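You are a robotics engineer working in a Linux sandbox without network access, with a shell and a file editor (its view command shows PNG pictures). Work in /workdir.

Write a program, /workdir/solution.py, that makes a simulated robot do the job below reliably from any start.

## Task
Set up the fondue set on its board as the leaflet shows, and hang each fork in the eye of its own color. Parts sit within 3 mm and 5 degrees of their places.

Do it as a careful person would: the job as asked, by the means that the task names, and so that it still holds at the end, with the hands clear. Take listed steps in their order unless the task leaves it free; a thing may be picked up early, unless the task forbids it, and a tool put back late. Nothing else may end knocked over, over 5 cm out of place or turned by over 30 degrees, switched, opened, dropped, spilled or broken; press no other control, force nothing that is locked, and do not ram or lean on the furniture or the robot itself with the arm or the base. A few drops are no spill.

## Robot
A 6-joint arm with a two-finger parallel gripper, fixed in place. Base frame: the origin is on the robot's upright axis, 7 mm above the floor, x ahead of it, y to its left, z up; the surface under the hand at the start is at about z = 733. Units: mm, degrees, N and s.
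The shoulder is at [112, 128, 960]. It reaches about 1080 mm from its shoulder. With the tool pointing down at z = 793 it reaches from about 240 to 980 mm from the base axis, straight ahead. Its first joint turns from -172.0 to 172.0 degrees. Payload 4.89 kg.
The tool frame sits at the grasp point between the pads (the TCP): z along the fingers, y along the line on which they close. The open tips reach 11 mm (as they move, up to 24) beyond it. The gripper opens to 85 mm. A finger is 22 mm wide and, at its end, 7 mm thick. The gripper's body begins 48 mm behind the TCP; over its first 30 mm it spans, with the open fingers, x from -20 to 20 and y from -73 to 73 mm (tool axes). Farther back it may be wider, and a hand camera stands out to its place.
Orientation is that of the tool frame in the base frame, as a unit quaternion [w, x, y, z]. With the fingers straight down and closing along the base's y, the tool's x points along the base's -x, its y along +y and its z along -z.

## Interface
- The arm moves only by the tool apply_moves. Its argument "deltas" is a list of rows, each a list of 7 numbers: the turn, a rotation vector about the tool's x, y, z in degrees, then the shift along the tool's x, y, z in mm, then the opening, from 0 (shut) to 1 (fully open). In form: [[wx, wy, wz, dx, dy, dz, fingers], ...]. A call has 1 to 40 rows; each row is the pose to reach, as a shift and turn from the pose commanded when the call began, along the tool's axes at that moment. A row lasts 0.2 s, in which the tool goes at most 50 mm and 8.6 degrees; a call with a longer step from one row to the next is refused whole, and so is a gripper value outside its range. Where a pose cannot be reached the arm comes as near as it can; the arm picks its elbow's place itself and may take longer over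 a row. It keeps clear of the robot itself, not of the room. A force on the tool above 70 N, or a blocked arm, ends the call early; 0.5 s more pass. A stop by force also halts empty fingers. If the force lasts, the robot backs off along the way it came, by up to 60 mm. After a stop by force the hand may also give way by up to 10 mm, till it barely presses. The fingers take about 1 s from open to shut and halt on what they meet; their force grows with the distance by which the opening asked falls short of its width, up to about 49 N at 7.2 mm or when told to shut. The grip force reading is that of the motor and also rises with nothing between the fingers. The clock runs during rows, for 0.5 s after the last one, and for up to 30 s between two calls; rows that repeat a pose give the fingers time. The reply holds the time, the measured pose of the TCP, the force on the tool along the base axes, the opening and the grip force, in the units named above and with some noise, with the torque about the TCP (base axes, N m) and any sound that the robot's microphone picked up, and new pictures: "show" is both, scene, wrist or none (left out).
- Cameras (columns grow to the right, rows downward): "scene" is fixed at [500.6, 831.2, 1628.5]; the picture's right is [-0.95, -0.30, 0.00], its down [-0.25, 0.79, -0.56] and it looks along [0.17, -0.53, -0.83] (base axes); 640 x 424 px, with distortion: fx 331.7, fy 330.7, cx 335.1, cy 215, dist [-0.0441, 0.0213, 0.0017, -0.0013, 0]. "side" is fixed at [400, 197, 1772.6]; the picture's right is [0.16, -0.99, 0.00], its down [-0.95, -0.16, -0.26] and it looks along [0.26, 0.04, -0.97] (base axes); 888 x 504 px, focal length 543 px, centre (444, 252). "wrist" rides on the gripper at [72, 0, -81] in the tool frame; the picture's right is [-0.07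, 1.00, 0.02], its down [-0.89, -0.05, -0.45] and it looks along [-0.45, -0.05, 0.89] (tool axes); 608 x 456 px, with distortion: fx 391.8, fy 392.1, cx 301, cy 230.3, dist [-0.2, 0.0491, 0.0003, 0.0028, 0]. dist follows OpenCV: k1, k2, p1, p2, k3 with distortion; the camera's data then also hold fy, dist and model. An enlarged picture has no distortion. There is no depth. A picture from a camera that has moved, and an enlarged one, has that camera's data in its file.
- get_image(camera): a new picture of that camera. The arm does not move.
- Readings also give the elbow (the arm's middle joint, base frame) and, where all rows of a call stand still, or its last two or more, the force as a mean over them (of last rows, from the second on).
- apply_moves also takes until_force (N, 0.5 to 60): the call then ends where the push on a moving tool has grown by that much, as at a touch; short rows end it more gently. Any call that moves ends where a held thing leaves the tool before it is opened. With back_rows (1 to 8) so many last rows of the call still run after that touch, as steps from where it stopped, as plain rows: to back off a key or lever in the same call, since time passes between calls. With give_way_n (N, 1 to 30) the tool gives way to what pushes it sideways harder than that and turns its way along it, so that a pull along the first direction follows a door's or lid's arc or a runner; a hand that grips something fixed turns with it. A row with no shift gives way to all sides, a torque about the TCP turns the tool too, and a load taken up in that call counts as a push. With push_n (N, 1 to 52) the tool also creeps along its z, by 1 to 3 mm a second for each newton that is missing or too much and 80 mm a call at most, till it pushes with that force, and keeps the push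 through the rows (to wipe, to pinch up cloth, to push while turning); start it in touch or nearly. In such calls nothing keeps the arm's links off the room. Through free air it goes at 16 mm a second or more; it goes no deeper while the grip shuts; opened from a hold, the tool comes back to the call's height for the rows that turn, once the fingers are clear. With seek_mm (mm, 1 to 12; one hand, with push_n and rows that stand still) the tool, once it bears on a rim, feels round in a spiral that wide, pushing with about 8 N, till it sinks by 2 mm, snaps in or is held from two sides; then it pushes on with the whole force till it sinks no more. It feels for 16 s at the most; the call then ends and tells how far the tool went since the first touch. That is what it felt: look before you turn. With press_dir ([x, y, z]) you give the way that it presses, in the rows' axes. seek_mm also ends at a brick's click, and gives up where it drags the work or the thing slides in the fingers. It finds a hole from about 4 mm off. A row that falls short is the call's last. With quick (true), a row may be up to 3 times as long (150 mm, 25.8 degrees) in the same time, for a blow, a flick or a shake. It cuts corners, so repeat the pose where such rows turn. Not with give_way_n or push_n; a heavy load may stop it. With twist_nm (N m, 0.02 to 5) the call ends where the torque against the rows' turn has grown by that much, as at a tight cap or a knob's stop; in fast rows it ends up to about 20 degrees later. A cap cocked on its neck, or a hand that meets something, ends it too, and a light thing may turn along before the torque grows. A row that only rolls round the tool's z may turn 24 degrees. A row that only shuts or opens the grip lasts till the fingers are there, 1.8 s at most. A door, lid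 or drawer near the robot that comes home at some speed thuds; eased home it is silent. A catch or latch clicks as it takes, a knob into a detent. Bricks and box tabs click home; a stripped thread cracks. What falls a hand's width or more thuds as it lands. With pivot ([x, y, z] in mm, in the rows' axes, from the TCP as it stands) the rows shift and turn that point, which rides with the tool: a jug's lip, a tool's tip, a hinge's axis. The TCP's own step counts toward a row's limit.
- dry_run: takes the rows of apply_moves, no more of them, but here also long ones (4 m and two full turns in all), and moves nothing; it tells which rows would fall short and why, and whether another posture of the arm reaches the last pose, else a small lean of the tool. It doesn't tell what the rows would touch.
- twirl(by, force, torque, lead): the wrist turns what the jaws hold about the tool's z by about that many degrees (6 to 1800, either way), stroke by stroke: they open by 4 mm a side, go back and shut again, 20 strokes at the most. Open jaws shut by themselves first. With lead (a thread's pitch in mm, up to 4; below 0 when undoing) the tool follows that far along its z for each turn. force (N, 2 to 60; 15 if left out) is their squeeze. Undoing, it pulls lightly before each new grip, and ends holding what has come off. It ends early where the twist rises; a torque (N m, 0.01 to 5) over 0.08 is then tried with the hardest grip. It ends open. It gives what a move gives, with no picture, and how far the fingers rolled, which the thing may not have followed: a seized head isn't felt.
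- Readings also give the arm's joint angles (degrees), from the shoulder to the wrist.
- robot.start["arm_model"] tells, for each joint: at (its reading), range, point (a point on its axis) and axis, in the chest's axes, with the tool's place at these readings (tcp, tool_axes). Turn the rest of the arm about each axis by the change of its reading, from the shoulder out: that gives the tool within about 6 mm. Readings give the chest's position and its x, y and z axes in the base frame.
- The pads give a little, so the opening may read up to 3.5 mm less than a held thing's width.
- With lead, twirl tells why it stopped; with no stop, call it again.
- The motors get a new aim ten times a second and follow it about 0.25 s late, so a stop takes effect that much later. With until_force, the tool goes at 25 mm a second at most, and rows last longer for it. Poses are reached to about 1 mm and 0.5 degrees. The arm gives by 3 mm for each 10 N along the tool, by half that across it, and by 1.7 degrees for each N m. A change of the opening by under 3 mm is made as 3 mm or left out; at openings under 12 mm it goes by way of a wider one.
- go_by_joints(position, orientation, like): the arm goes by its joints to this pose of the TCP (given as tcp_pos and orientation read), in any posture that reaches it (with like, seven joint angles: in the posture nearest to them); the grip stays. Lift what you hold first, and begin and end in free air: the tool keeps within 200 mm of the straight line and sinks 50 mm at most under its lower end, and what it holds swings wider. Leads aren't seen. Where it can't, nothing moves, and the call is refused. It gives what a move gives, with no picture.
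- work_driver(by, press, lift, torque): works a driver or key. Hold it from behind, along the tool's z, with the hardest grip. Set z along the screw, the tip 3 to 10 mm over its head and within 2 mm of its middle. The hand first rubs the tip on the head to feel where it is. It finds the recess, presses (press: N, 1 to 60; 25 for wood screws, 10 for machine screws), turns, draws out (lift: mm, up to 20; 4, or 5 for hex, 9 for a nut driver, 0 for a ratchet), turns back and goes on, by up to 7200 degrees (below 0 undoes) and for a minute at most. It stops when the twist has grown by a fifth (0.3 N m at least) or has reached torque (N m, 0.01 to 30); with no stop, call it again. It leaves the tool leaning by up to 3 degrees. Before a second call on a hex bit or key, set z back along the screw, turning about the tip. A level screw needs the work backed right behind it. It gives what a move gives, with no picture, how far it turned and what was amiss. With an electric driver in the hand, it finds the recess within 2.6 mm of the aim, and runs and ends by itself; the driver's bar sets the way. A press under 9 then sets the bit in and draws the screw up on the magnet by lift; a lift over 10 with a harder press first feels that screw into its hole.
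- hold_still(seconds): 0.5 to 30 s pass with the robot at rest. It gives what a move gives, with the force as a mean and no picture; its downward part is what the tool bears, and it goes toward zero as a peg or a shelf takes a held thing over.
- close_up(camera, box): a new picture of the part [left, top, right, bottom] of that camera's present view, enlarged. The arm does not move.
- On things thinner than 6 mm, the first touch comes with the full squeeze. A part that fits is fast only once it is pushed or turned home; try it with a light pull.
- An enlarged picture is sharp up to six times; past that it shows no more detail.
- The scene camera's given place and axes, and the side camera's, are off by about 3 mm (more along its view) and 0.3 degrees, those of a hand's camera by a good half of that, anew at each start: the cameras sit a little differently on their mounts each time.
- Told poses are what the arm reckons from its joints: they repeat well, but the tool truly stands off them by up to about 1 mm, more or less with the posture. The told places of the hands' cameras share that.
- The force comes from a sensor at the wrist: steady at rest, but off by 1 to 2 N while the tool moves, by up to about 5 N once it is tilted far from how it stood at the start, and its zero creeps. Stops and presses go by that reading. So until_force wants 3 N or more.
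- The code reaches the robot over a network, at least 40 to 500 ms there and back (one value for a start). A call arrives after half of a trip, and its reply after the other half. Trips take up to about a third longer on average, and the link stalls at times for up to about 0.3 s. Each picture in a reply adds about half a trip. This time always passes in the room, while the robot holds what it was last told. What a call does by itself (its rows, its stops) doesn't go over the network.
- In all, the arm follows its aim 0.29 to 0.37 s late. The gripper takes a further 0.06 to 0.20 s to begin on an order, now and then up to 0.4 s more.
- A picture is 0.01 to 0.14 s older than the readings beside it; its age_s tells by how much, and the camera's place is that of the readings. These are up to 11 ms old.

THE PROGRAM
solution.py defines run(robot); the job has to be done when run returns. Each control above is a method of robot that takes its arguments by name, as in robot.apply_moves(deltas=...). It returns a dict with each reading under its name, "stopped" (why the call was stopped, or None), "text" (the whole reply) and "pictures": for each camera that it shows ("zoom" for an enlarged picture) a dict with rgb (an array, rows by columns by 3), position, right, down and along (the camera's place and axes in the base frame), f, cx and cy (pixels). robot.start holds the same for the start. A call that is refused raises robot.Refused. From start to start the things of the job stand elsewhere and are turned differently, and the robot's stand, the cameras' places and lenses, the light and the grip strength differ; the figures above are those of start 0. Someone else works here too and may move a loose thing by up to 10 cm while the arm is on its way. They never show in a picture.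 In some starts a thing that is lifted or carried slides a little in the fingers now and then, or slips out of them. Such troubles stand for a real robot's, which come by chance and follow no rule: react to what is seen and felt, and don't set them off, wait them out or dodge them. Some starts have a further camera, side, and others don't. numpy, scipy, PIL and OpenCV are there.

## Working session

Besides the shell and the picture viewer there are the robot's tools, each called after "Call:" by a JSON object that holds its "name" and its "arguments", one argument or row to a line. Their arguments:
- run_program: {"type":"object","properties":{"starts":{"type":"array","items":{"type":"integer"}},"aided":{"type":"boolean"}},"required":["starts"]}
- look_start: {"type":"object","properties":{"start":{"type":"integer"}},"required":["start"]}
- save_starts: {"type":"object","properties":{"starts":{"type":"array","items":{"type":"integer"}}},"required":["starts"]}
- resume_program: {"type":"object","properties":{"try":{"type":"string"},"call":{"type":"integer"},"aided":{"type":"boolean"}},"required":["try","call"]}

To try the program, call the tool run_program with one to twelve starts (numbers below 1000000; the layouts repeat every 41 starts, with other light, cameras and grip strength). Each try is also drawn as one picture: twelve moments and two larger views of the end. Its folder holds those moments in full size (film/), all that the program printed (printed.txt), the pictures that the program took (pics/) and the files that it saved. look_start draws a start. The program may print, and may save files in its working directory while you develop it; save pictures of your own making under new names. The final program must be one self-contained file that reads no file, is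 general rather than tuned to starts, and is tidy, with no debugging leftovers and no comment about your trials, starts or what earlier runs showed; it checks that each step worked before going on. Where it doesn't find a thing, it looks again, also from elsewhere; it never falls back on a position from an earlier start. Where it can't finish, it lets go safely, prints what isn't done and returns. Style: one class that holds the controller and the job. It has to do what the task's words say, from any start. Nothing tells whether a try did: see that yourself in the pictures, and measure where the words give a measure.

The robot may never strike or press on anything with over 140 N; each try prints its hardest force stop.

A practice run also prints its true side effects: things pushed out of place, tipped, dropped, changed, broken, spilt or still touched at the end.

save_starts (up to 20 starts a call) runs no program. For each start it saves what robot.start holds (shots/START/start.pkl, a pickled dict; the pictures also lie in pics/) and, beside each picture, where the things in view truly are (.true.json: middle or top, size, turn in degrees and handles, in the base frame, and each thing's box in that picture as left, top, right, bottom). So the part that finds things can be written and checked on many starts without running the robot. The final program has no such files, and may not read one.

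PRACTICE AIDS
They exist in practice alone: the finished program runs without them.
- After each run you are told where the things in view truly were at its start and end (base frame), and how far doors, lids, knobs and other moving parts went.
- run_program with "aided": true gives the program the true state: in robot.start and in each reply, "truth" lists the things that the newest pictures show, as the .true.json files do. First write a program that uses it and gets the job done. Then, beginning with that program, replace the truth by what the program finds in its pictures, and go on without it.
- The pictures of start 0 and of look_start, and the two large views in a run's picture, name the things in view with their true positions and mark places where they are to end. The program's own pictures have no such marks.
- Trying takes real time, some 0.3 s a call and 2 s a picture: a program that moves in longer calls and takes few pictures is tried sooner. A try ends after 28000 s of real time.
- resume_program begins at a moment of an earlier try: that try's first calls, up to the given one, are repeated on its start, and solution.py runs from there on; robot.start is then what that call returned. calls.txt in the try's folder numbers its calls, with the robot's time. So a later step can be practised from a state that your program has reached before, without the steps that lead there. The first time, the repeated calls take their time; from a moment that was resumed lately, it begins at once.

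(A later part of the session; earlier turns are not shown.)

```bash
cd /workdir && cat src/8_job.py src/9_run.py dev/log_tail.py dev/drop_extra.py dev/data.py dev/ed.py
```

```text
    # ------------------------------------------------------------------ handling a part

    def take(self, part, views, grip):
        """Grips a part, if it still lies where it was seen."""
        self.opening = self.FULL_GAP
        self.travel(self.shifted(grip.pick, self.HOVER * Z))
        view = self.close_up(self.body(part.kind, part.pose)[1], 10)
        others = self.bodies(part) + self.holder(part.kind, part.pose)
        turn = 0 if part.kind in self.ROUND else 1
        fit = self.fit([*views, view], part.kind, part.pose, (1, 1, 0.3, 0, 0, turn), (2, 1), others)
        if fit.supports[-1] < 0.3 and fit.seen[-1] > 20:
            raise RuntimeError("it no longer lies where it was seen")
        hand = self.inverse(part.pose) @ grip.pick
        part.pose, grip.pick = fit.pose, fit.pose @ hand
        self.set_fingers(grip.gap)
        if not self.line(self.shifted(grip.pick, 32 * Z), pace=5, until_force=6):
            self.settle(self.shifted(grip.pick, 32 * Z))
            self.line(grip.pick, pace=4, until_force=6)
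        if self.tool[2, 3] > grip.pick[2, 3] + 2.5:
            raise RuntimeError("the fingers met something on their way down")
        self.set_fingers(0)
        if not -3.5 < self.gap - grip.width < 3:
            self.set_fingers(grip.gap)
            raise RuntimeError("the fingers did not close on it")
        offset = (self.inverse(self.tool) @ grip.pick)[:3, 3] * (1, 0, 1)
        self.held, self.hold, self.grip = part, grip, self.pose(offset) @ self.inverse(hand)
        self.emptied += self.bedding(part)
        part.placed = part.laid = False

    def carry(self, pose):
        """Takes the held part to a pose."""
        goal = pose @ self.inverse(self.grip)
        if self.joints(goal, bend=5) is None:
            raise RuntimeError("it can't be brought there as it lies in the fingers")
        self.travel(goal)

    def measure_grip(self):
        """Sees how the part lies in the fingers; returns by how far it has slid (mm)."""
        part, before = self.held, self.tool @ self.grip
        corners, others = self.body(part.kind, before)[1], self.bodies(part)
        views = [self.close_up(corners, 12),
                 *(self.close_up(np.r_[corners, others[0][1]], 5, camera) for camera in self.fixed)]
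        board = self.fit(views, "board", self.board, (0.5, 0.5, 0, 0, 0, 0.3), (2, 1),
                         [*others[1:], self.body(part.kind, before)])
        if board.support < 0.3 and sum(board.seen) > 100:
            raise RuntimeError("the board is no longer where it was")
        pads = self.tool @ self.pose((self.tip_reach(self.gap) - 8) * Z)
        best = self.fit(views, part.kind, before, (0.5, 0.4, 0.6, 0.5, 0.5, 0.7), (2, 1, 0.7),
                        others, pads)
        for swing, drop in itertools.product((0, -5, 5, -10, 10, -16, 16), (0, 4, 8, 13)):
            if best.support < (0.85 if swing == 0 else 0.65):
                start = self.shifted(pads @ self.turn(swing * Y) @ self.inverse(pads) @ before,
                                     -drop * Z)
                fit = self.fit(views, part.kind, start, (3, 0.4, 4, 1, 3, 1), (6, 4, 2, 1, 0.7),
                               others, pads)
                fit.support -= 0.12 + 0.003 * abs(swing)
                best = max(best, fit, key=lambda fit: fit.support)
        if best.support < 0.3:
            raise RuntimeError("it does not lie in the fingers as it should")
        self.grip = self.inverse(self.tool) @ best.pose
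        return np.linalg.norm(self.body(part.kind, best.pose)[1] - corners, axis=1).max()

    def lower(self, pose, force):
        """Lowers the held part till it bears; returns how far above the pose it then is."""
        goal = pose @ self.inverse(self.grip)
        self.line(self.shifted(goal, -5 * Z), pace=2.5, until_force=force)
        return self.tool[2, 3] - goal[2, 3]

    def seek(self):
        """Lets the held part, which bears on a rim, feel round for its hole."""
        down = -self.aim[2, :3]
        self.follow([self.aim] * 3, push_n=6, seek_mm=5, press_dir=down.tolist())
        self.aim = self.tool.copy()

    def insert(self, goal, depth):
        """Brings the held part over its goal, lines it up and lowers it till it is seated."""
        slack = max(2.5, 0.15 * depth)
        for attempt in range(3):
            for _ in range(3):
                self.carry(self.shifted(goal, (depth + self.POISE) * Z))
                if self.measure_grip() < 2:
                    break
            self.settle(self.shifted(goal, (depth + 9) * Z) @ self.inverse(self.grip))
            short = self.lower(goal, 6)
            if short > slack and attempt == 1:
                self.seek()
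                drift = (self.tool @ self.grip - goal)[:3, 3] * (1, 1, 0)
                short = self.lower(self.shifted(goal, drift), 6)
            if short < slack:
                return
        raise RuntimeError("it did not go into its place")

    def twist(self, goal):
        """Turns the held fork in its eye."""
        start, end = self.shifted(self.held.pose, 2 * Z), self.shifted(goal, 2 * Z)
        self.follow([self.between(start, end, share) @ self.inverse(self.grip)
                     for share in np.linspace(0, 1, 28)])
        self.lower(goal, 4)

    def release(self):
        self.held.pose, self.held = self.tool @ self.grip, None
        self.set_fingers(self.hold.gap)
        self.rise(self.HOVER)

    def rise(self, height):
        goal = self.drawn_in(self.shifted(self.aim, height * Z))
        stopped = goal is not None and self.line(goal, pace=12)
        if stopped and self.held:
            raise RuntimeError(stopped)

    def put_down(self, pose):
        """Sets the held part down on the table, with the tool at or just above a pose."""
        part = self.held
        try:
            self.rise(40)
            self.travel(self.shifted(pose, 35 * Z))
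        except RuntimeError as setback:
            print(f"{part.kind}: {setback}")
            pose = self.shifted(self.aim, (pose[2, 3] + 10 - self.aim[2, 3]) * Z)
        if self.held:
            self.line(pose, pace=3, until_force=5)
            self.release()
            part.fallen = True

    def lose_part(self):
        """Notes that the held part has fallen, and about where."""
        part, self.held = self.held, None
        part.pose, part.fallen = self.tool @ self.grip, True
        part.pose[2, 3] -= self.body(part.kind, part.pose)[1][:, 2].min() - self.table
        self.opening = self.hold.gap
        raise RuntimeError("it has slipped out of the fingers")

    # ------------------------------------------------------------------ the job

    def all_seats(self):
        """The parts' places on the board in the leaflet's order, with how deep each goes in."""
        def seat(kind, pose, depth):
            return Record(kind=kind, pose=pose, depth=depth, part=None, done=False, tries=0)

        def central(kind, height, depth, turn=0):
            return seat(kind, self.pose(self.SEAT + height * Z, turn * Z), depth)

        return [central("cup", 16, 7), central("cover", 37, 7),
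                *(seat("leg", self.socket(angle, 16), 20) for angle in self.SOCKETS),
                central("ring", 87.6, 8), central("pot", 96.3, 8, 200), central("lid", 151.3, 7),
                *(seat(f"{colour} fork", self.pose(eye), 93)
                  for colour, eye in zip(self.colours, self.EYES))]

    def fork_order(self, seats):
        """The eyes in the order in which the hand, leaning along their bar, meets no hung fork."""
        points = self.obstacles()

        def effort(order):
            spots = [self.apply(self.board, (seat.pose[:3, 3] + 32 * Z) * self.scale)
                     for seat in order]
            heading = self.heading(spots[0] - spots[-1])
            return sum(min(self.effort(self.hand_pose(spot, heading, 55), 20, points, 125), 70)
                       for spot in spots)

        return min(seats, seats[::-1], key=effort)

    def goals(self, seat):
        """The poses, with their costs, in which a part may be set down on its seat."""
        home = self.board @ self.sized(seat.pose)
        if seat.kind in self.ROUND:
            return [(0, self.pose(home[:3, 3], a * Z)) for a in range(0, 360, 15)]
        if seat.kind == "leg":
            return [(0, home), (0, home @ self.turn(180 * Z))]
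        period = 360 if seat.kind == "pot" else 180
        turns = sorted((abs(self.wrapped(a, period)), a) for a in range(0, 360, 15))
        return [(50 * (left > 0) + left / 6, home @ self.turn(a * Z)) for left, a in turns]

    def free_places(self, part):
        """Poses, with their costs, in which a part can lie flat on a free spot of the table."""
        faces = [self.turn(90 * X, a * Z) for a in range(0, 360, 90)]
        flat = max(faces if part.kind.endswith(("leg", "fork")) else [np.eye(4)],
                   key=lambda face: face[2, :3] @ part.pose[2, :3])
        shadow = self.thinned(self.apply(flat, self.surfaces[part.kind] * self.scale), 10)
        lift = -self.middle(part, flat) * (1, 1, 0) - self.body(part.kind, flat)[1][:, 2].min() * Z
        tree, places = cKDTree(self.obstacles(without=part)[:, :2]), []
        steps = np.arange(-450, 450, 25)
        for spot in self.board[:3, 3] + self.box_corners(steps, steps, (0,)):
            if self.on_table(spot) > 0:
                detour = sum(np.linalg.norm(spot - end[:3, 3]) for end in (part.pose, self.board))
                for heading in range(0, 360, 20):
                    frame = self.pose(spot, heading * Z) @ self.pose(lift)
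                    room = min(tree.query(self.apply(frame, shadow)[:, :2])[0].min(), 45)
                    if room > 16:
                        places.append(((45 - room) / 2 + detour / 40, frame @ flat))
        return sorted(places, key=lambda place: place[0])

    def lay_aside(self, part, views, goals, rise):
        """Lays a part where it can be gripped for its goal; returns whether there was a way."""
        places = self.free_places(part)
        if not places:
            return False
        sample = Record(kind=part.kind, pose=places[0][1])
        points, hands = self.obstacles(self.middle(part, goals[0][1]), part), []
        for grip in self.grips(sample, goals[0][1])[:60]:
            hand, gaps = self.inverse(sample.pose) @ grip.pick, (grip.width, grip.gap)
            hands.append((grip.cost + min(cost + self.effort(goal @ hand, gaps, points, rise)
                                          for cost, goal in goals[:10]), hand, grip.gap))
        hands, rated = sorted(hands, key=lambda item: item[0])[:3], []
        for cost, pose in places:
            total = cost + min(later + self.effort(pose @ hand, gap, points, self.HOVER)
                               for later, hand, gap in hands)
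            rated += [(total, pose)] * int(total < np.inf)
            if len(rated) == 60:
                break
        grip = rated and self.plan(part, sorted(rated, key=lambda place: place[0])[:20], self.HOVER)
        if grip:
            self.take(part, views, grip)
            self.put_down(grip.goal @ self.inverse(self.grip))
        return bool(grip)

    def examine(self, seat):
        """Measures the part that was set on a seat: whether it is there, and turned right."""
        part, home = seat.part, self.board @ self.sized(seat.pose)
        views = self.look(self.body(part.kind, part.pose)[1], 15, (-45, 45), height=290)
        turn = 0 if part.kind in self.ROUND else 4
        fits = [self.fit(views, part.kind, part.pose, (play, play, play, play, play, turn), reaches,
                         self.bodies(part))
                for play, reaches in ((0.5, (2, 1, 0.7)), (5, (8, 5, 3, 1.5, 0.7)))]
        fit = fits[int(0.75 * fits[1].support > fits[0].support)]
        part.pose, error = fit.pose, self.inverse(home) @ fit.pose
        part.placed = (fit.support > 0.35 and np.linalg.norm(error[:3, 3]) < 2.7
                       and self.angle(error[:3, 2], Z) < 4.5)
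        twist = self.wrapped(self.heading(error[:, 0]), 360 if part.kind == "pot" else 180)
        seat.done = part.placed and (part.kind in (*self.ROUND, "leg") or abs(twist) < 3.5)
        part.fallen = not part.placed

    def install(self, seat):
        """One try at bringing a part onto its seat, or at turning it right there."""
        part, views = (seat.part, []) if seat.part and seat.part.placed else self.find(seat.kind)
        goals, depth = self.goals(seat), seat.depth * self.scale
        hanging = part.placed and part.kind.endswith("fork")
        rise, choosy = 0 if hanging else depth + self.POISE, not (part.placed or part.laid)
        grip = self.plan(part, goals, rise, 120 if choosy else np.inf)
        if grip is None:
            moved = self.lay_aside(part, views, goals, rise)
            part.laid = True
            if moved or choosy:
                return
            raise RuntimeError("there is no good way to grip it")
        self.take(part, views, grip)
        seat.part = part
        if hanging:
            self.twist(grip.goal)
        else:
            self.rise(40)
            self.insert(grip.goal, depth)
        self.release()
        part.pose = grip.goal
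        self.examine(seat)

    def take_stock(self):
        """After a setback: frees the hand, and checks the board and the part put on it last."""
        if self.held:
            self.put_down(self.hold.pick)
        self.rise(self.HOVER)
        self.track_board()
        for seat in [seat for seat in self.seats if seat.done][-1:]:
            self.examine(seat)

    def assemble(self):
        """Works through the seats in their order, going back to any whose part has been upset."""
        upset = False
        while not all(seat.done for seat in self.seats):
            seat = next(seat for seat in self.seats if not seat.done)
            seat.tries += 1
            if seat.tries > 20:
                raise LookupError(f"no way was found to put the {seat.kind} in its place")
            try:
                if upset:
                    self.take_stock()
                    upset = False
                    continue
                self.install(seat)
                if all(seat.done for seat in self.seats):
                    for uncovered in self.seats[-6:]:
                        self.examine(uncovered)
            except (RuntimeError, self.robot.Refused) as setback:
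                print(f"{seat.kind}: {setback}")
                upset = True

    def run(self):
        try:
            self.survey(self.calibrate())
            self.seats[-4:] = self.fork_order(self.seats[-4:])
            self.assemble()
        except (LookupError, RuntimeError, self.robot.Refused) as trouble:
            print(f"Giving up: {trouble}")
        try:
            if self.held:
                self.put_down(self.hold.pick)
            self.stand_back()
        except (RuntimeError, self.robot.Refused) as trouble:
            print(f"Drawing back: {trouble}")
        undone = [seat.kind for seat in self.seats if not seat.done]
        print(f"Not done: {', '.join(undone)}" if undone else "The fondue set is set up.")


def run(robot):
    FondueJob(robot).run()

import pickle, time, sys, traceback
np.set_printoptions(suppress=True, precision=1, linewidth=200)
class Spy:
    def __init__(s, robot): s.r=robot; s.start=robot.start; s.Refused=robot.Refused; s.truth=robot.start.get('truth') or []; s.n=0; s.time=0; s.log=open('log.txt','w',buffering=1); s.cpu=0
    def __getattr__(s, n):
        def f(**k):
            r=getattr(s.r,n)(**k); s.n+=1; s.time=r.get('time',s.time)
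            if r.get('truth'): names={t['name'] for t in r['truth']}; s.truth=[t for t in s.truth if t['name'] not in names]+r['truth']
            if r.get('stopped'): print(f'    #{s.n} stop', r['stopped'][:40 if 'as was asked' in r['stopped'] else 300], r.get('contact_force'), 'gap', r.get('finger_gap'), 'tcp', r.get('tcp_pos'), file=s.log)
            return r
        return f
class Dev(FondueJob):
    def L(s,*a): print(f'#{s.robot.n} t{s.robot.time:.0f} c{time.process_time():.0f}',*a,file=s.robot.log)
    def err(s,kind,P):
        c={'cup':(0,0,14),'cover':(0,0,8.7),'ring':(0,0,8),'pot':(32,0,31.5),'lid':(0,0,19.5),'leg':(0,0,40),'board':(0,0,58)}.get(kind,(0,0,-18))
        T=[t for t in s.robot.truth if t['name'].replace('fondue ','').endswith(kind)]
        if not T or P is None: return '-'
        m=s.apply(P,np.array(c)*s.scale); t=min(T,key=lambda t:np.linalg.norm(t['centre']-m))
        s.lasterr=np.linalg.norm(m-t['centre'])
        return f"err{m-t['centre']} tilt {s.angle(P[:3,2],Z):.1f}/{t['tilt']} yaw {s.heading(P[:,0]):.0f}/{t['yaw']:.0f}"
    def fit(s,views,kind,pose,*a,**k):
        r=super().fit(views,kind,pose,*a,**k); s.lastviews=views; s.fits=getattr(s,'fits',[])[-30:]+[r]; return r
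    def state(s):
        return pickle.dumps({k:v for k,v in s.__dict__.items() if k not in('robot','shapes','surfaces','lastviews','fits','shots','overviews')})
    def snap(s,tag,state,views,things,**extra):
        name=f'{s.robot.n:03d}_{tag}'.replace(' ','_'); ims=[]
        for v in views:
            o=(255*(v.rgb[...,::-1]/255)**.75).astype(np.uint8).copy(); o[v.usable==0]=o[v.usable==0]//4*3+np.uint8([50,0,0])
            for kind,P in things:
                if P is None: continue
                for p in s.outline(v,v.pose,*s.body(kind,P),()).pixels.round().astype(int): o[p[1],p[0]]=(255,255,0)
            ims.append(cv2.resize(o,(o.shape[1]*456//o.shape[0],456)))
        if ims: cv2.imwrite(name+'.jpg',np.hstack(ims),[1,88])
        V=[dict(v.__dict__,maps={},rgb=cv2.imencode('.jpg',v.rgb,[1,97,cv2.IMWRITE_JPEG_SAMPLING_FACTOR,cv2.IMWRITE_JPEG_SAMPLING_FACTOR_444])[1],usable=cv2.imencode('.png',v.usable)[1]) for v in views]
        pickle.dump(dict(state=state,views=V,truth=s.robot.truth,**extra),open(name+'.pkl','wb'))
    def view_of(s,*a):
        v=super().view_of(*a); s.shots=getattr(s,'shots',[])[-15:]+[v]; return v
    def calibrate(s):
        s.shots=[]
        try: r=super().calibrate(); s.L('board',s.err('board',s.board),'k %.3f'%s.scale,'table %.1f'%s.table,'trim',s.trim['wrist'][:3,3]); return r
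        finally: s.snap('board',s.state(),s.shots[:4],[('board',s.board)])
    def track_board(s):
        s.shots=[]; s.fits=[]; st=s.state(); b=s.board; super().track_board(); s.L('  track',[int(f.support*100) for f in s.fits],s.board is not b and s.err('board',s.board)); s.snap('track',st,s.shots,[('board',s.board)])
    def lay_aside(s,*a):
        s.L('  lay aside'); return super().lay_aside(*a)
    def explore(s):
        super().explore(); s.L('borders',[(round(s.heading(n)),round(o)) for n,o in s.borders],'fences',[round(o) for n,o in s.fences],'scenery',len(s.scenery)); s.snap('explore',s.state(),s.overviews+s.shots[-2:],[])
    def survey(s,*a):
        st=s.state(); super().survey(*a); s.snap('survey',st,a[0],[(p.kind,p.pose) for p in s.parts])
        s.L('survey missing',[p.kind for p in s.parts if p.pose is None],'leaflet',s.leaflet and round(s.leaflet.support,2),'fixed',s.fixed,'scenery',len(s.scenery),'WRONG',[p.kind for p in s.known() if s.robot.truth and s.err(p.kind,p.pose)!='-' and s.lasterr>8])
    def find(s,kind):
        s.shots=[]; st=s.state(); p=None
        try: p,v=super().find(kind); s.L('FIND',kind,s.err(kind,p.pose)); return p,v
        finally: s.snap('find_'+kind,st,s.shots,[(kind,p and p.pose)],kind=kind)
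    def plan(s,part,*a,**k):
        g=super().plan(part,*a,**k); s.L('  plan',part.kind,g and 'cost %.0f/%.0f tilt %.0f gap %.0f'%(g.cost,g.total,s.angle(g.pick[:3,2],-Z),g.gap)); return g
    def take(s,part,views,grip):
        s.shots=[]; s.fits=[]
        try: super().take(part,views,grip)
        finally: s.L('  take',s.fits and np.array(s.fits[-1].supports)*100,s.err(part.kind,part.pose),'gap %.1f/%.1f'%(s.gap,grip.width),s.force); s.snap('take_'+part.kind,s.state(),s.shots,[(part.kind,part.pose)])
    def measure_grip(s,*a):
        s.shots=[]; s.fits=[]; st=s.state(); e=s.tool@s.grip; g=s.grip; r=super().measure_grip(*a); k=s.held.kind
        s.L('  held slid %.1f'%r,[int(f.support*100) for f in s.fits],'prior',s.err(k,e),'post',s.err(k,s.tool@s.grip)); s.snap('held_'+k,st,s.shots,[(k,s.tool@s.grip)]); return r
    def lower(s,pose,*a,**k):
        r=super().lower(pose,*a,**k); s.L('  lower short %.1f'%r,'xy',((s.tool@s.grip)-pose)[:2,3],'F',s.force); return r
    def examine(s,seat):
        s.shots=[]; s.fits=[]; st=s.state(); part=seat.part
        try: return super().examine(seat)
        finally:
            home=s.board@s.sized(seat.pose); s.L('  examine',part.kind,part.placed,seat.done,[int(f.support*100) for f in s.fits],'off',part.pose is not None and (s.inverse(home)@part.pose)[:3,3],s.err(part.kind,part.pose))
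            s.snap('exam_'+part.kind,st,s.shots,[(part.kind,part.pose)],seat=seat,index=[p is part for p in s.parts].index(True))
import builtins
def print(*a,**k):
    builtins.print(*a,**k)
    if not k: JOB.L('SETBACK',*a)
def run(robot):
    global JOB
    s=JOB=Dev(Spy(robot))
    try: s.run()
    finally: s.L('end')

Base=Dev
class Dev(Base):
    """drops each part once on its way, to practise the recovery"""
    KINDS=('cup','cover','leg','ring','pot','lid','fork')
    def carry(s,pose):
        s.rng=getattr(s,'rng',None) or np.random.default_rng()
        if s.held.kind.split()[-1] in s.KINDS and not getattr(s.held,'dropped',0): s.held.dropped=1; s.dropnow=True
        return super().carry(pose)
    def follow(s,poses,**o):
        if getattr(s,'dropnow',False):
            s.dropnow=False; i=int(s.rng.uniform(.35,1)*len(poses)); a=max(i-30,0)
            if a: super().follow(poses[:a])
            P=(poses+[poses[-1]]*4)[a:i+4]
            rows=[np.r_[(*s.step(s.aim,p),0 if j+a<i else min(1,(s.hold.width+14)/85))].tolist() for j,p in enumerate(P)]
            s.note(s.robot.apply_moves(deltas=rows)); s.aim=s.tool.copy(); s.L('DROP',s.held.kind,i,len(poses),'from',s.tool[:3,3]); s.lose_part()
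        return super().follow(poses,**o)
    def install(s,seat):
        try:
            if seat.tries>7: raise LookupError('too many tries')
            super().install(seat)
        except LookupError as e:
            s.L('SKIP',e); s.seats=[x for x in s.seats if x is not seat and not (x.kind in {'cup':('cover',),'leg':('ring','pot','lid'),'ring':('pot','lid'),'pot':('lid',)}.get(seat.kind,()))]
            for p in s.parts:
                if p.kind=='leg' and p.fallen and not p.placed: s.parts=[q for q in s.parts if q is not p]; break
import sys,glob,pickle,time; sys.path[:0]=['/workdir','/workdir/dev']
from solution import *; from tr import start
from mont import mont
np.set_printoptions(suppress=True,precision=2,linewidth=200)
STARTS=[3,5,7,12,15,17,18,19,24,28,31,32]
def load(n,run='006'):
    d=pickle.load(open(glob.glob(f'/workdir/runs/{run}_start{n}/data.pkl')[0],'rb'))
    s=FondueJob(Record(start=start(n))); V={}
    for e in d['log']:
        p=dict(e['picture']); p['rgb']=cv2.imdecode(p['rgb'],1); s.tool,s.gap,s.angles=e['tool'],e['gap'],e['angles']
        V.setdefault(e['tag'].split()[-1],[]).append(s.view_of(e['camera'],p))
    return s,V,d['truth']
def show(v):
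    o=v.rgb[...,::-1].copy(); o[v.usable==0]=o[v.usable==0]//2+np.uint8([60,0,0]); return o
def overlay(s,v,shape,corners,cam=None,others=(),o=None):
    o=(255*(v.rgb[...,::-1]/255)**.75).astype(np.uint8).copy() if o is None else o
    L=s.outline(v,v.pose if cam is None else cam,shape,corners,others)
    for p in L.pixels.round().astype(int): o[p[1],p[0]]=(255,255,0); o[p[1],p[0]-1]=(255,255,0)
    return o
def calibrated(n):
    s,V,T=load(n); b=[t for t in T if 'board' in t['name']][0]
    r=s.spot_board(V['board'][0],b['centre'],60); r=s.fit_sized(V["board"][:3]+V["survey"],'board',r.pose,r.size,(8,8,8,2,.03),(10,6,4,2,1,.7),(2,.3))
    s.board,s.scale,s.table=r.pose,r.size,r.pose[2,3]
    for vs in V.values():
        for v in vs:
            if v.camera=='wrist': v.pose=v.pose@r.trim
    return s,V,T
def replay(f):
    import re
    f=sorted(glob.glob('/workdir/runs/'+f))[0] if not f.startswith('/') else f
    d=pickle.load(open(f,'rb')); global _S
    if '_S' not in globals(): _S=FondueJob(Record(start=start(0)))
    s=_S; s.__dict__.update(pickle.loads(d['state'])); s.shapes['board']=s.board_shape(s.colours)
    V=[Record(**dict(v,rgb=cv2.imdecode(v['rgb'],1),usable=cv2.imdecode(v['usable'],0))) for v in d['views']]
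    return s,V,d
def crop(s,v,p,mm,img=None,size=120):
    c=s.project(v,p); h=mm/s.pixel_size(v,np.array(p,float)); k=size/2/h
    return cv2.warpAffine(show(v) if img is None else img,np.array([[k,0,size/2-k*c[0]],[0,k,size/2-k*c[1]]]),(size,size),flags=cv2.INTER_CUBIC)
grey=lambda m: cv2.cvtColor((np.clip(m,0,1)*255).astype(np.uint8),cv2.COLOR_GRAY2BGR)
def topmap(s,pts=None,k=.45,marks=()):
    pts=s.obstacles() if pts is None else pts; o=np.full((int(1000*k),int(1400*k),3),255,np.uint8)
    uv=lambda p:(int((1000-p[1])*k),int((1300-p[0])*k))
    for p in pts[np.argsort(pts[:,2])]:
        c=cv2.applyColorMap(np.uint8([[min(255,max(0,p[2]-s.table))]]),cv2.COLORMAP_JET)[0,0].tolist(); cv2.circle(o,uv(p),1,c,-1)
    for p in marks: cv2.circle(o,uv(p),3,(0,0,0),1)
    return o
import re
def sub(f,a,b):
    p='/workdir/'+(f if '/' in f else __import__('glob').glob('src/'+f+'*')[0]); t=open(p).read(); assert t.count(a)==1,(t.count(a),a); open(p,'w').write(t.replace(a,b))
def method(name,text):
    """replace (or delete) a method wherever it is"""
    import glob
    for p in glob.glob('/workdir/src/*.py'):
        t=open(p).read(); m=re.search(r'(^    @\w+\n)?^    def %s\(.*?(?=^    (def |@|# ---|[A-Z_]+ = )|\Z)'%name,t,re.S|re.M)
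        if m: open(p,'w').write(t[:m.start()]+(text.strip('\n')+'\n\n' if text else '')+t[m.end():]); return
    raise KeyError(name)
```

```bash
cd /workdir && grep -h "examine" runs/017_start{6,22,12,13}/log.txt | cut -c1-170 | grep -E "pot|leg|cover" ; ls runs/017_start6 | head -80 | tr '\n' ' '
```

```text
#82 t160 c26   examine cover True True [60, 61] off [-0.2  0.5  0.2] err[0.7 0.4 0.9] tilt 0.1/0 yaw -45/107
#109 t214 c28   examine leg True True [98, 99] off [-0.1  0.4 -0.2] err[-0.  -0.2  0.7] tilt 0.1/0 yaw -9/171
#138 t269 c30   examine leg True True [86, 84] off [ 0.2  0.  -0. ] err[0.4 0.4 0.9] tilt 0.0/0 yaw 112/111
#165 t322 c32   examine leg True True [79, 78] off [-0.3  0.   0.4] err[0.2 0.4 1.3] tilt 0.1/0 yaw 51/51
#230 t432 c38   examine pot True True [70, 78] off [-0.  -0.1  0.1] err[-0.2 -0.6  0.1] tilt 0.1/0 yaw 100/-80
#393 t799 c58   examine pot False False [39, 64] off [-2.  -0.9  6.6] err[-0.1 -1.5  5.6] tilt 2.7/0 yaw 100/-80
#81 t165 c35   examine cover True True [55, 60] off [-0.   0.3  0.2] err[ 0.7 -0.4  0.5] tilt 0.0/0 yaw -60/115
#102 t211 c36   examine cover True True [60, 60] off [0.  0.3 0.5] err[ 0.8 -0.4  0.8] tilt 0.0/0 yaw -60/115
#132 t271 c40   examine leg True True [99, 98] off [-0.1  0.3  0.3] err[ 0.  -0.1  0.8] tilt 0.2/0 yaw 179/179
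#161 t325 c43   examine leg True True [85, 89] off [0.6 0.  0.1] err[0.1 0.4 0.6] tilt 0.3/0 yaw 119/119
#185 t372 c45   examine leg True True [88, 91] off [-0.5 -0.   0.4] err[ 0.3 -0.1  1. ] tilt 0.2/0 yaw 58/59
#242 t472 c50   examine pot True True [66, 77] off [-0.  -0.1  0.1] err[ 0.2 -1.4 -0. ] tilt 0.1/0 yaw 109/-71
#412 t867 c95   examine pot False False [36, 63] off [-1.4 -0.8  6.8] err[ 0.1 -1.6  5.4] tilt 2.8/0 yaw 109/-71
#76 t164 c26   examine cover True True [69, 67] off [0.2 0.3 0.5] err[-0.7  0.   0.6] tilt 0.1/0 yaw -15/-78
#106 t222 c27   examine leg False False [36, 79] off [-0.1 -2.1  2.4] err[ 0.3 -0.1  2.3] tilt 0.6/3 yaw 73/73
#158 t360 c52   examine cover True True [70, 55] off [0.4 0.4 0.6] err[-0.5  0.   0.7] tilt 0.1/0 yaw -15/-78
#185 t415 c57   examine leg True True [76, 93] off [-0.1 -0.3  0.2] err[-0.5  0.2  0.1] tilt 0.4/0 yaw -106/74
#282 t676 c128   examine leg True True [92, 93] off [-0.1 -0.4  0.5] err[-0.3  0.3  0.4] tilt 0.5/0 yaw -106/74
#108 t211 c30   examine cover True True [60, 67] off [ 0.  -0.1  0.5] err[ 1.2 -1.1  1. ] tilt 0.0/0 yaw -0/176
#125 t270 c55   examine cover True True [71, 70] off [ 0.  -0.1  0.8] err[ 1.2 -1.1  1.3] tilt 0.1/0 yaw 0/176
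#138 t311 c67   examine cover True True [65, 68] off [0.2 0.  1. ] err[ 1.1 -1.3  1.4] tilt 0.1/0 yaw 0/176
#151 t351 c80   examine cover True True [72, 70] off [0.1 0.1 1. ] err[ 1.1 -1.4  1.5] tilt 0.2/0 yaw 0/176
#164 t391 c92   examine cover True True [75, 74] off [-0.  -0.1  1.1] err[ 1.3 -1.2  1.5] tilt 0.2/0 yaw 0/176
#177 t431 c104   examine cover True True [74, 75] off [-0.1  0.   0.7] err[ 1.3 -1.4  1.2] tilt 0.2/0 yaw 0/176
#190 t471 c117   examine cover True True [76, 73] off [-0.  -0.2  1.1] err[ 1.3 -1.1  1.5] tilt 0.3/0 yaw 0/176
#203 t512 c129   examine cover True True [70, 72] off [0.1 0.  0.8] err[ 1.1 -1.3  1.3] tilt 0.3/0 yaw 0/176
#216 t553 c142   examine cover True True [75, 71] off [ 0.1 -0.   1.1] err[ 1.1 -1.3  1.5] tilt 0.4/0 yaw 0/176
#229 t593 c154   examine cover True True [70, 70] off [0.1 0.1 1.2] err[ 1.1 -1.4  1.7] tilt 0.4/0 yaw 0/176
025_board.jpg 025_board.pkl 027_survey.jpg 027_survey.pkl 031_find_cup.jpg 031_find_cup.pkl 039_take_cup.jpg 039_take_cup.pkl 044_held_cup.jpg 044_held_cup.pkl 052_exam_cup.jpg 052_exam_cup.pkl 056_find_cover.jpg 056_find_cover.pkl 066_take_cover.jpg 066_take_cover.pkl 071_held_cover.jpg 071_held_cover.pkl 082_exam_cover.jpg 082_exam_cover.pkl 086_find_leg.jpg 086_find_leg.pkl 093_take_leg.jpg 093_take_leg.pkl 098_held_leg.jpg 098_held_leg.pkl 109_exam_leg.jpg 109_exam_leg.pkl 113_find_leg.jpg 113_find_leg.pkl 123_take_leg.jpg 123_take_leg.pkl 128_held_leg.jpg 128_held_leg.pkl 138_exam_leg.jpg 138_exam_leg.pkl 142_find_leg.jpg 142_find_leg.pkl 149_take_leg.jpg 149_take_leg.pkl 154_held_leg.jpg 154_held_leg.pkl 165_exam_leg.jpg 165_exam_leg.pkl 169_find_ring.jpg 169_find_ring.pkl 179_take_ring.jpg 179_take_ring.pkl 184_held_ring.jpg 184_held_ring.pkl 195_exam_ring.jpg 195_exam_ring.pkl 199_find_pot.jpg 199_find_pot.pkl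 208_take_pot.jpg 208_take_pot.pkl 213_held_pot.jpg 213_held_pot.pkl 217_held_pot.jpg 217_held_pot.pkl 221_held_pot.jpg 221_held_pot.pkl 230_exam_pot.jpg 230_exam_pot.pkl 234_find_lid.jpg 234_find_lid.pkl 244_take_lid.jpg 244_take_lid.pkl 249_held_lid.jpg 249_held_lid.pkl 260_exam_lid.jpg 260_exam_lid.pkl 264_find_blue_fork.jpg 264_find_blue_fork.pkl 274_take_blue_fork.jpg 274_take_blue_fork.pkl 279_held_blue_fork.jpg 279_held_blue_fork.pkl 288_exam_blue_fork.jpg 288_exam_blue_fork.pkl 
```

```bash
cd /workdir && cat dev/st.py; python dev/st.py 0.8 runs/017_start6 393 230 082; python - <<'E'
import cv2,numpy as np
a=cv2.imread('v/a.jpg'); b=cv2.imread('runs/017_start12/106_exam_leg.jpg'); b=cv2.resize(b,(a.shape[1],b.shape[0]*a.shape[1]//b.shape[1])); cv2.imwrite('v/a.jpg',np.vstack([a,b]))
E
```

```text
import sys,glob,cv2,numpy as np
k=float(sys.argv[1]); d=sys.argv[2]
ims=[cv2.imread(sorted(glob.glob(f'/workdir/runs/{n}*.jpg' if '/' in n else f'/workdir/runs/{d}/{n}*.jpg'))[0])[:,:2432] for n in sys.argv[3:]]; w=max(i.shape[1] for i in ims)
cv2.imwrite('/workdir/v/a.jpg',cv2.resize(np.vstack([np.pad(i,((0,0),(0,w-i.shape[1]),(0,0))) for i in ims]),None,fx=k,fy=k,interpolation=cv2.INTER_AREA),[1,92])Traceback (most recent call last):
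  File "/workdir/dev/st.py", line 3, in <module>
    ims=[cv2.imread(sorted(glob.glob(f'/workdir/runs/{n}*.jpg' if '/' in n else f'/workdir/runs/{d}/{n}*.jpg'))[0])[:,:2432] for n in sys.argv[3:]]; w=max(i.shape[1] for i in ims)
                    ~~~~~~~~~~~~~~~~~~~~~~~~~~~~~~~~~~~~~~~~~~~~~~~~~~~~~~~~~~~~~~~~~~~~~~~~~~~~~~~~~~~~~~~~~~~^^^
IndexError: list index out of range
```

```bash
cd /workdir && python dev/st.py 0.7 017_start6 393 230 082 017_start12/106 && echo ok
```

```text
ok
```

View /workdir/v/a.jpg

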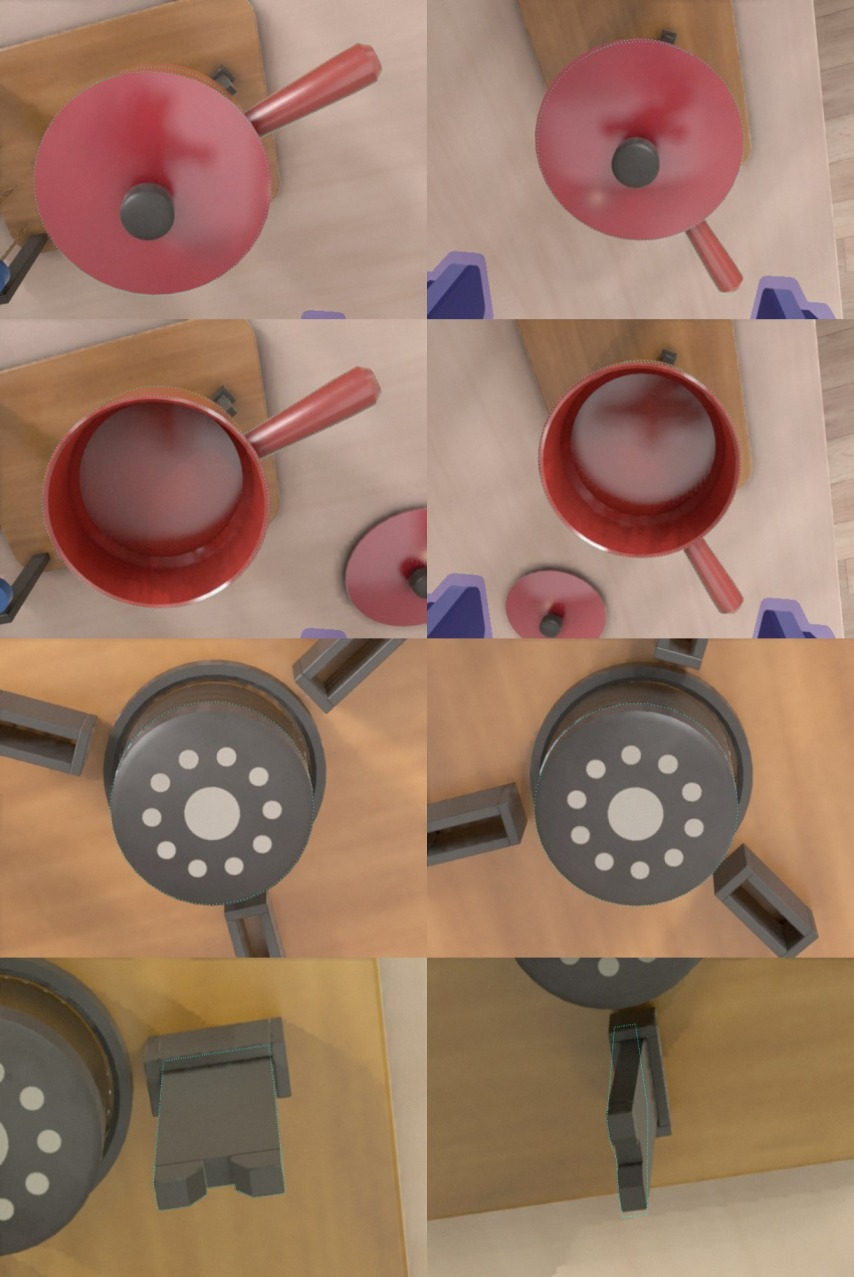

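```bash
cd /workdir && for f in runs/01*/log.txt; do grep -B2 -H "left the tool" $f | grep -E "take|left|held" | sed -e 's/runs.//' -e 's/.log.txt//' | cut -c1-60,150-330; done | head -40; for f in runs/01[3-7]*/log.txt; do echo $f $(grep -c "  take" $f) $(grep -c "left the tool" $f) $(grep "held slid" $f | awk '$6>2.5{print $6}' | tr '\n' ' '); done
```

```text
013_start6-#92 t182 c27   take [91.1 65.7 96.4] err[0.2 0.3 
013_start6:    #94 stop stopped in row 17: the held thing le4.3, 128.6, 883.2]
013_start6:#94 t188 c27 SETBACK stopped in row 17: the held 
015_start24-#68 t135 c26   take [97.7 97.1 96.6] err[0.7 0.3
015_start24:    #69 stop stopped in row 4: the held thing le9.9, 147.3, 802.1]
015_start24:#69 t136 c26 SETBACK stopped in row 4: the held 
015_start24-#190 t378 c34   take [78.8 81.5 87.6] err[ 0.7  
015_start24:    #191 stop stopped in row 4: the held thing l.3, -129.8, 801.5]
015_start24:#191 t380 c34 SETBACK stopped in row 4: the held
015_start24-#413 t881 c87   take [87.6 71.5 86.6] err[0.8 0.
015_start24:    #415 stop stopped in row 12: the held thing 798.1, -75.7, 1043.7]
015_start24:#415 t886 c87 SETBACK stopped in row 12: the hel
015_start24:    #503 stop stopped in row 2: the held thing l0.6, 544.9, 778.2]
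017_start18-#131 t266 c31   take [66.9 84.9 92.9] err[-0.3  
017_start18:    #133 stop stopped in row 21: the held thing 5.8, -327.3, 961.9]
017_start22-#92 t188 c36   take [91.7 72.5 89. ] err[0.1 0.3
017_start22:    #93 stop stopped in row 4: the held thing le.6, -51.6, 861.4]
runs/013_start0/log.txt 6 0 4.8 4.6
runs/013_start4/log.txt 14 0
runs/013_start6/log.txt 10 2
runs/014_start0/log.txt 9 0 2.7
runs/014_start1/log.txt 7 0
runs/014_start4/log.txt 10 0 3.1
runs/015_start0/log.txt 12 0
runs/015_start1/log.txt 15 0 4.1
runs/015_start24/log.txt 22 7 3.5
runs/017_start12/log.txt 5 0
runs/017_start13/log.txt 3 0
runs/017_start18/log.txt 12 1
runs/017_start22/log.txt 14 1 3.0
runs/017_start3/log.txt 2 0
runs/017_start6/log.txt 12 0 3.2
```

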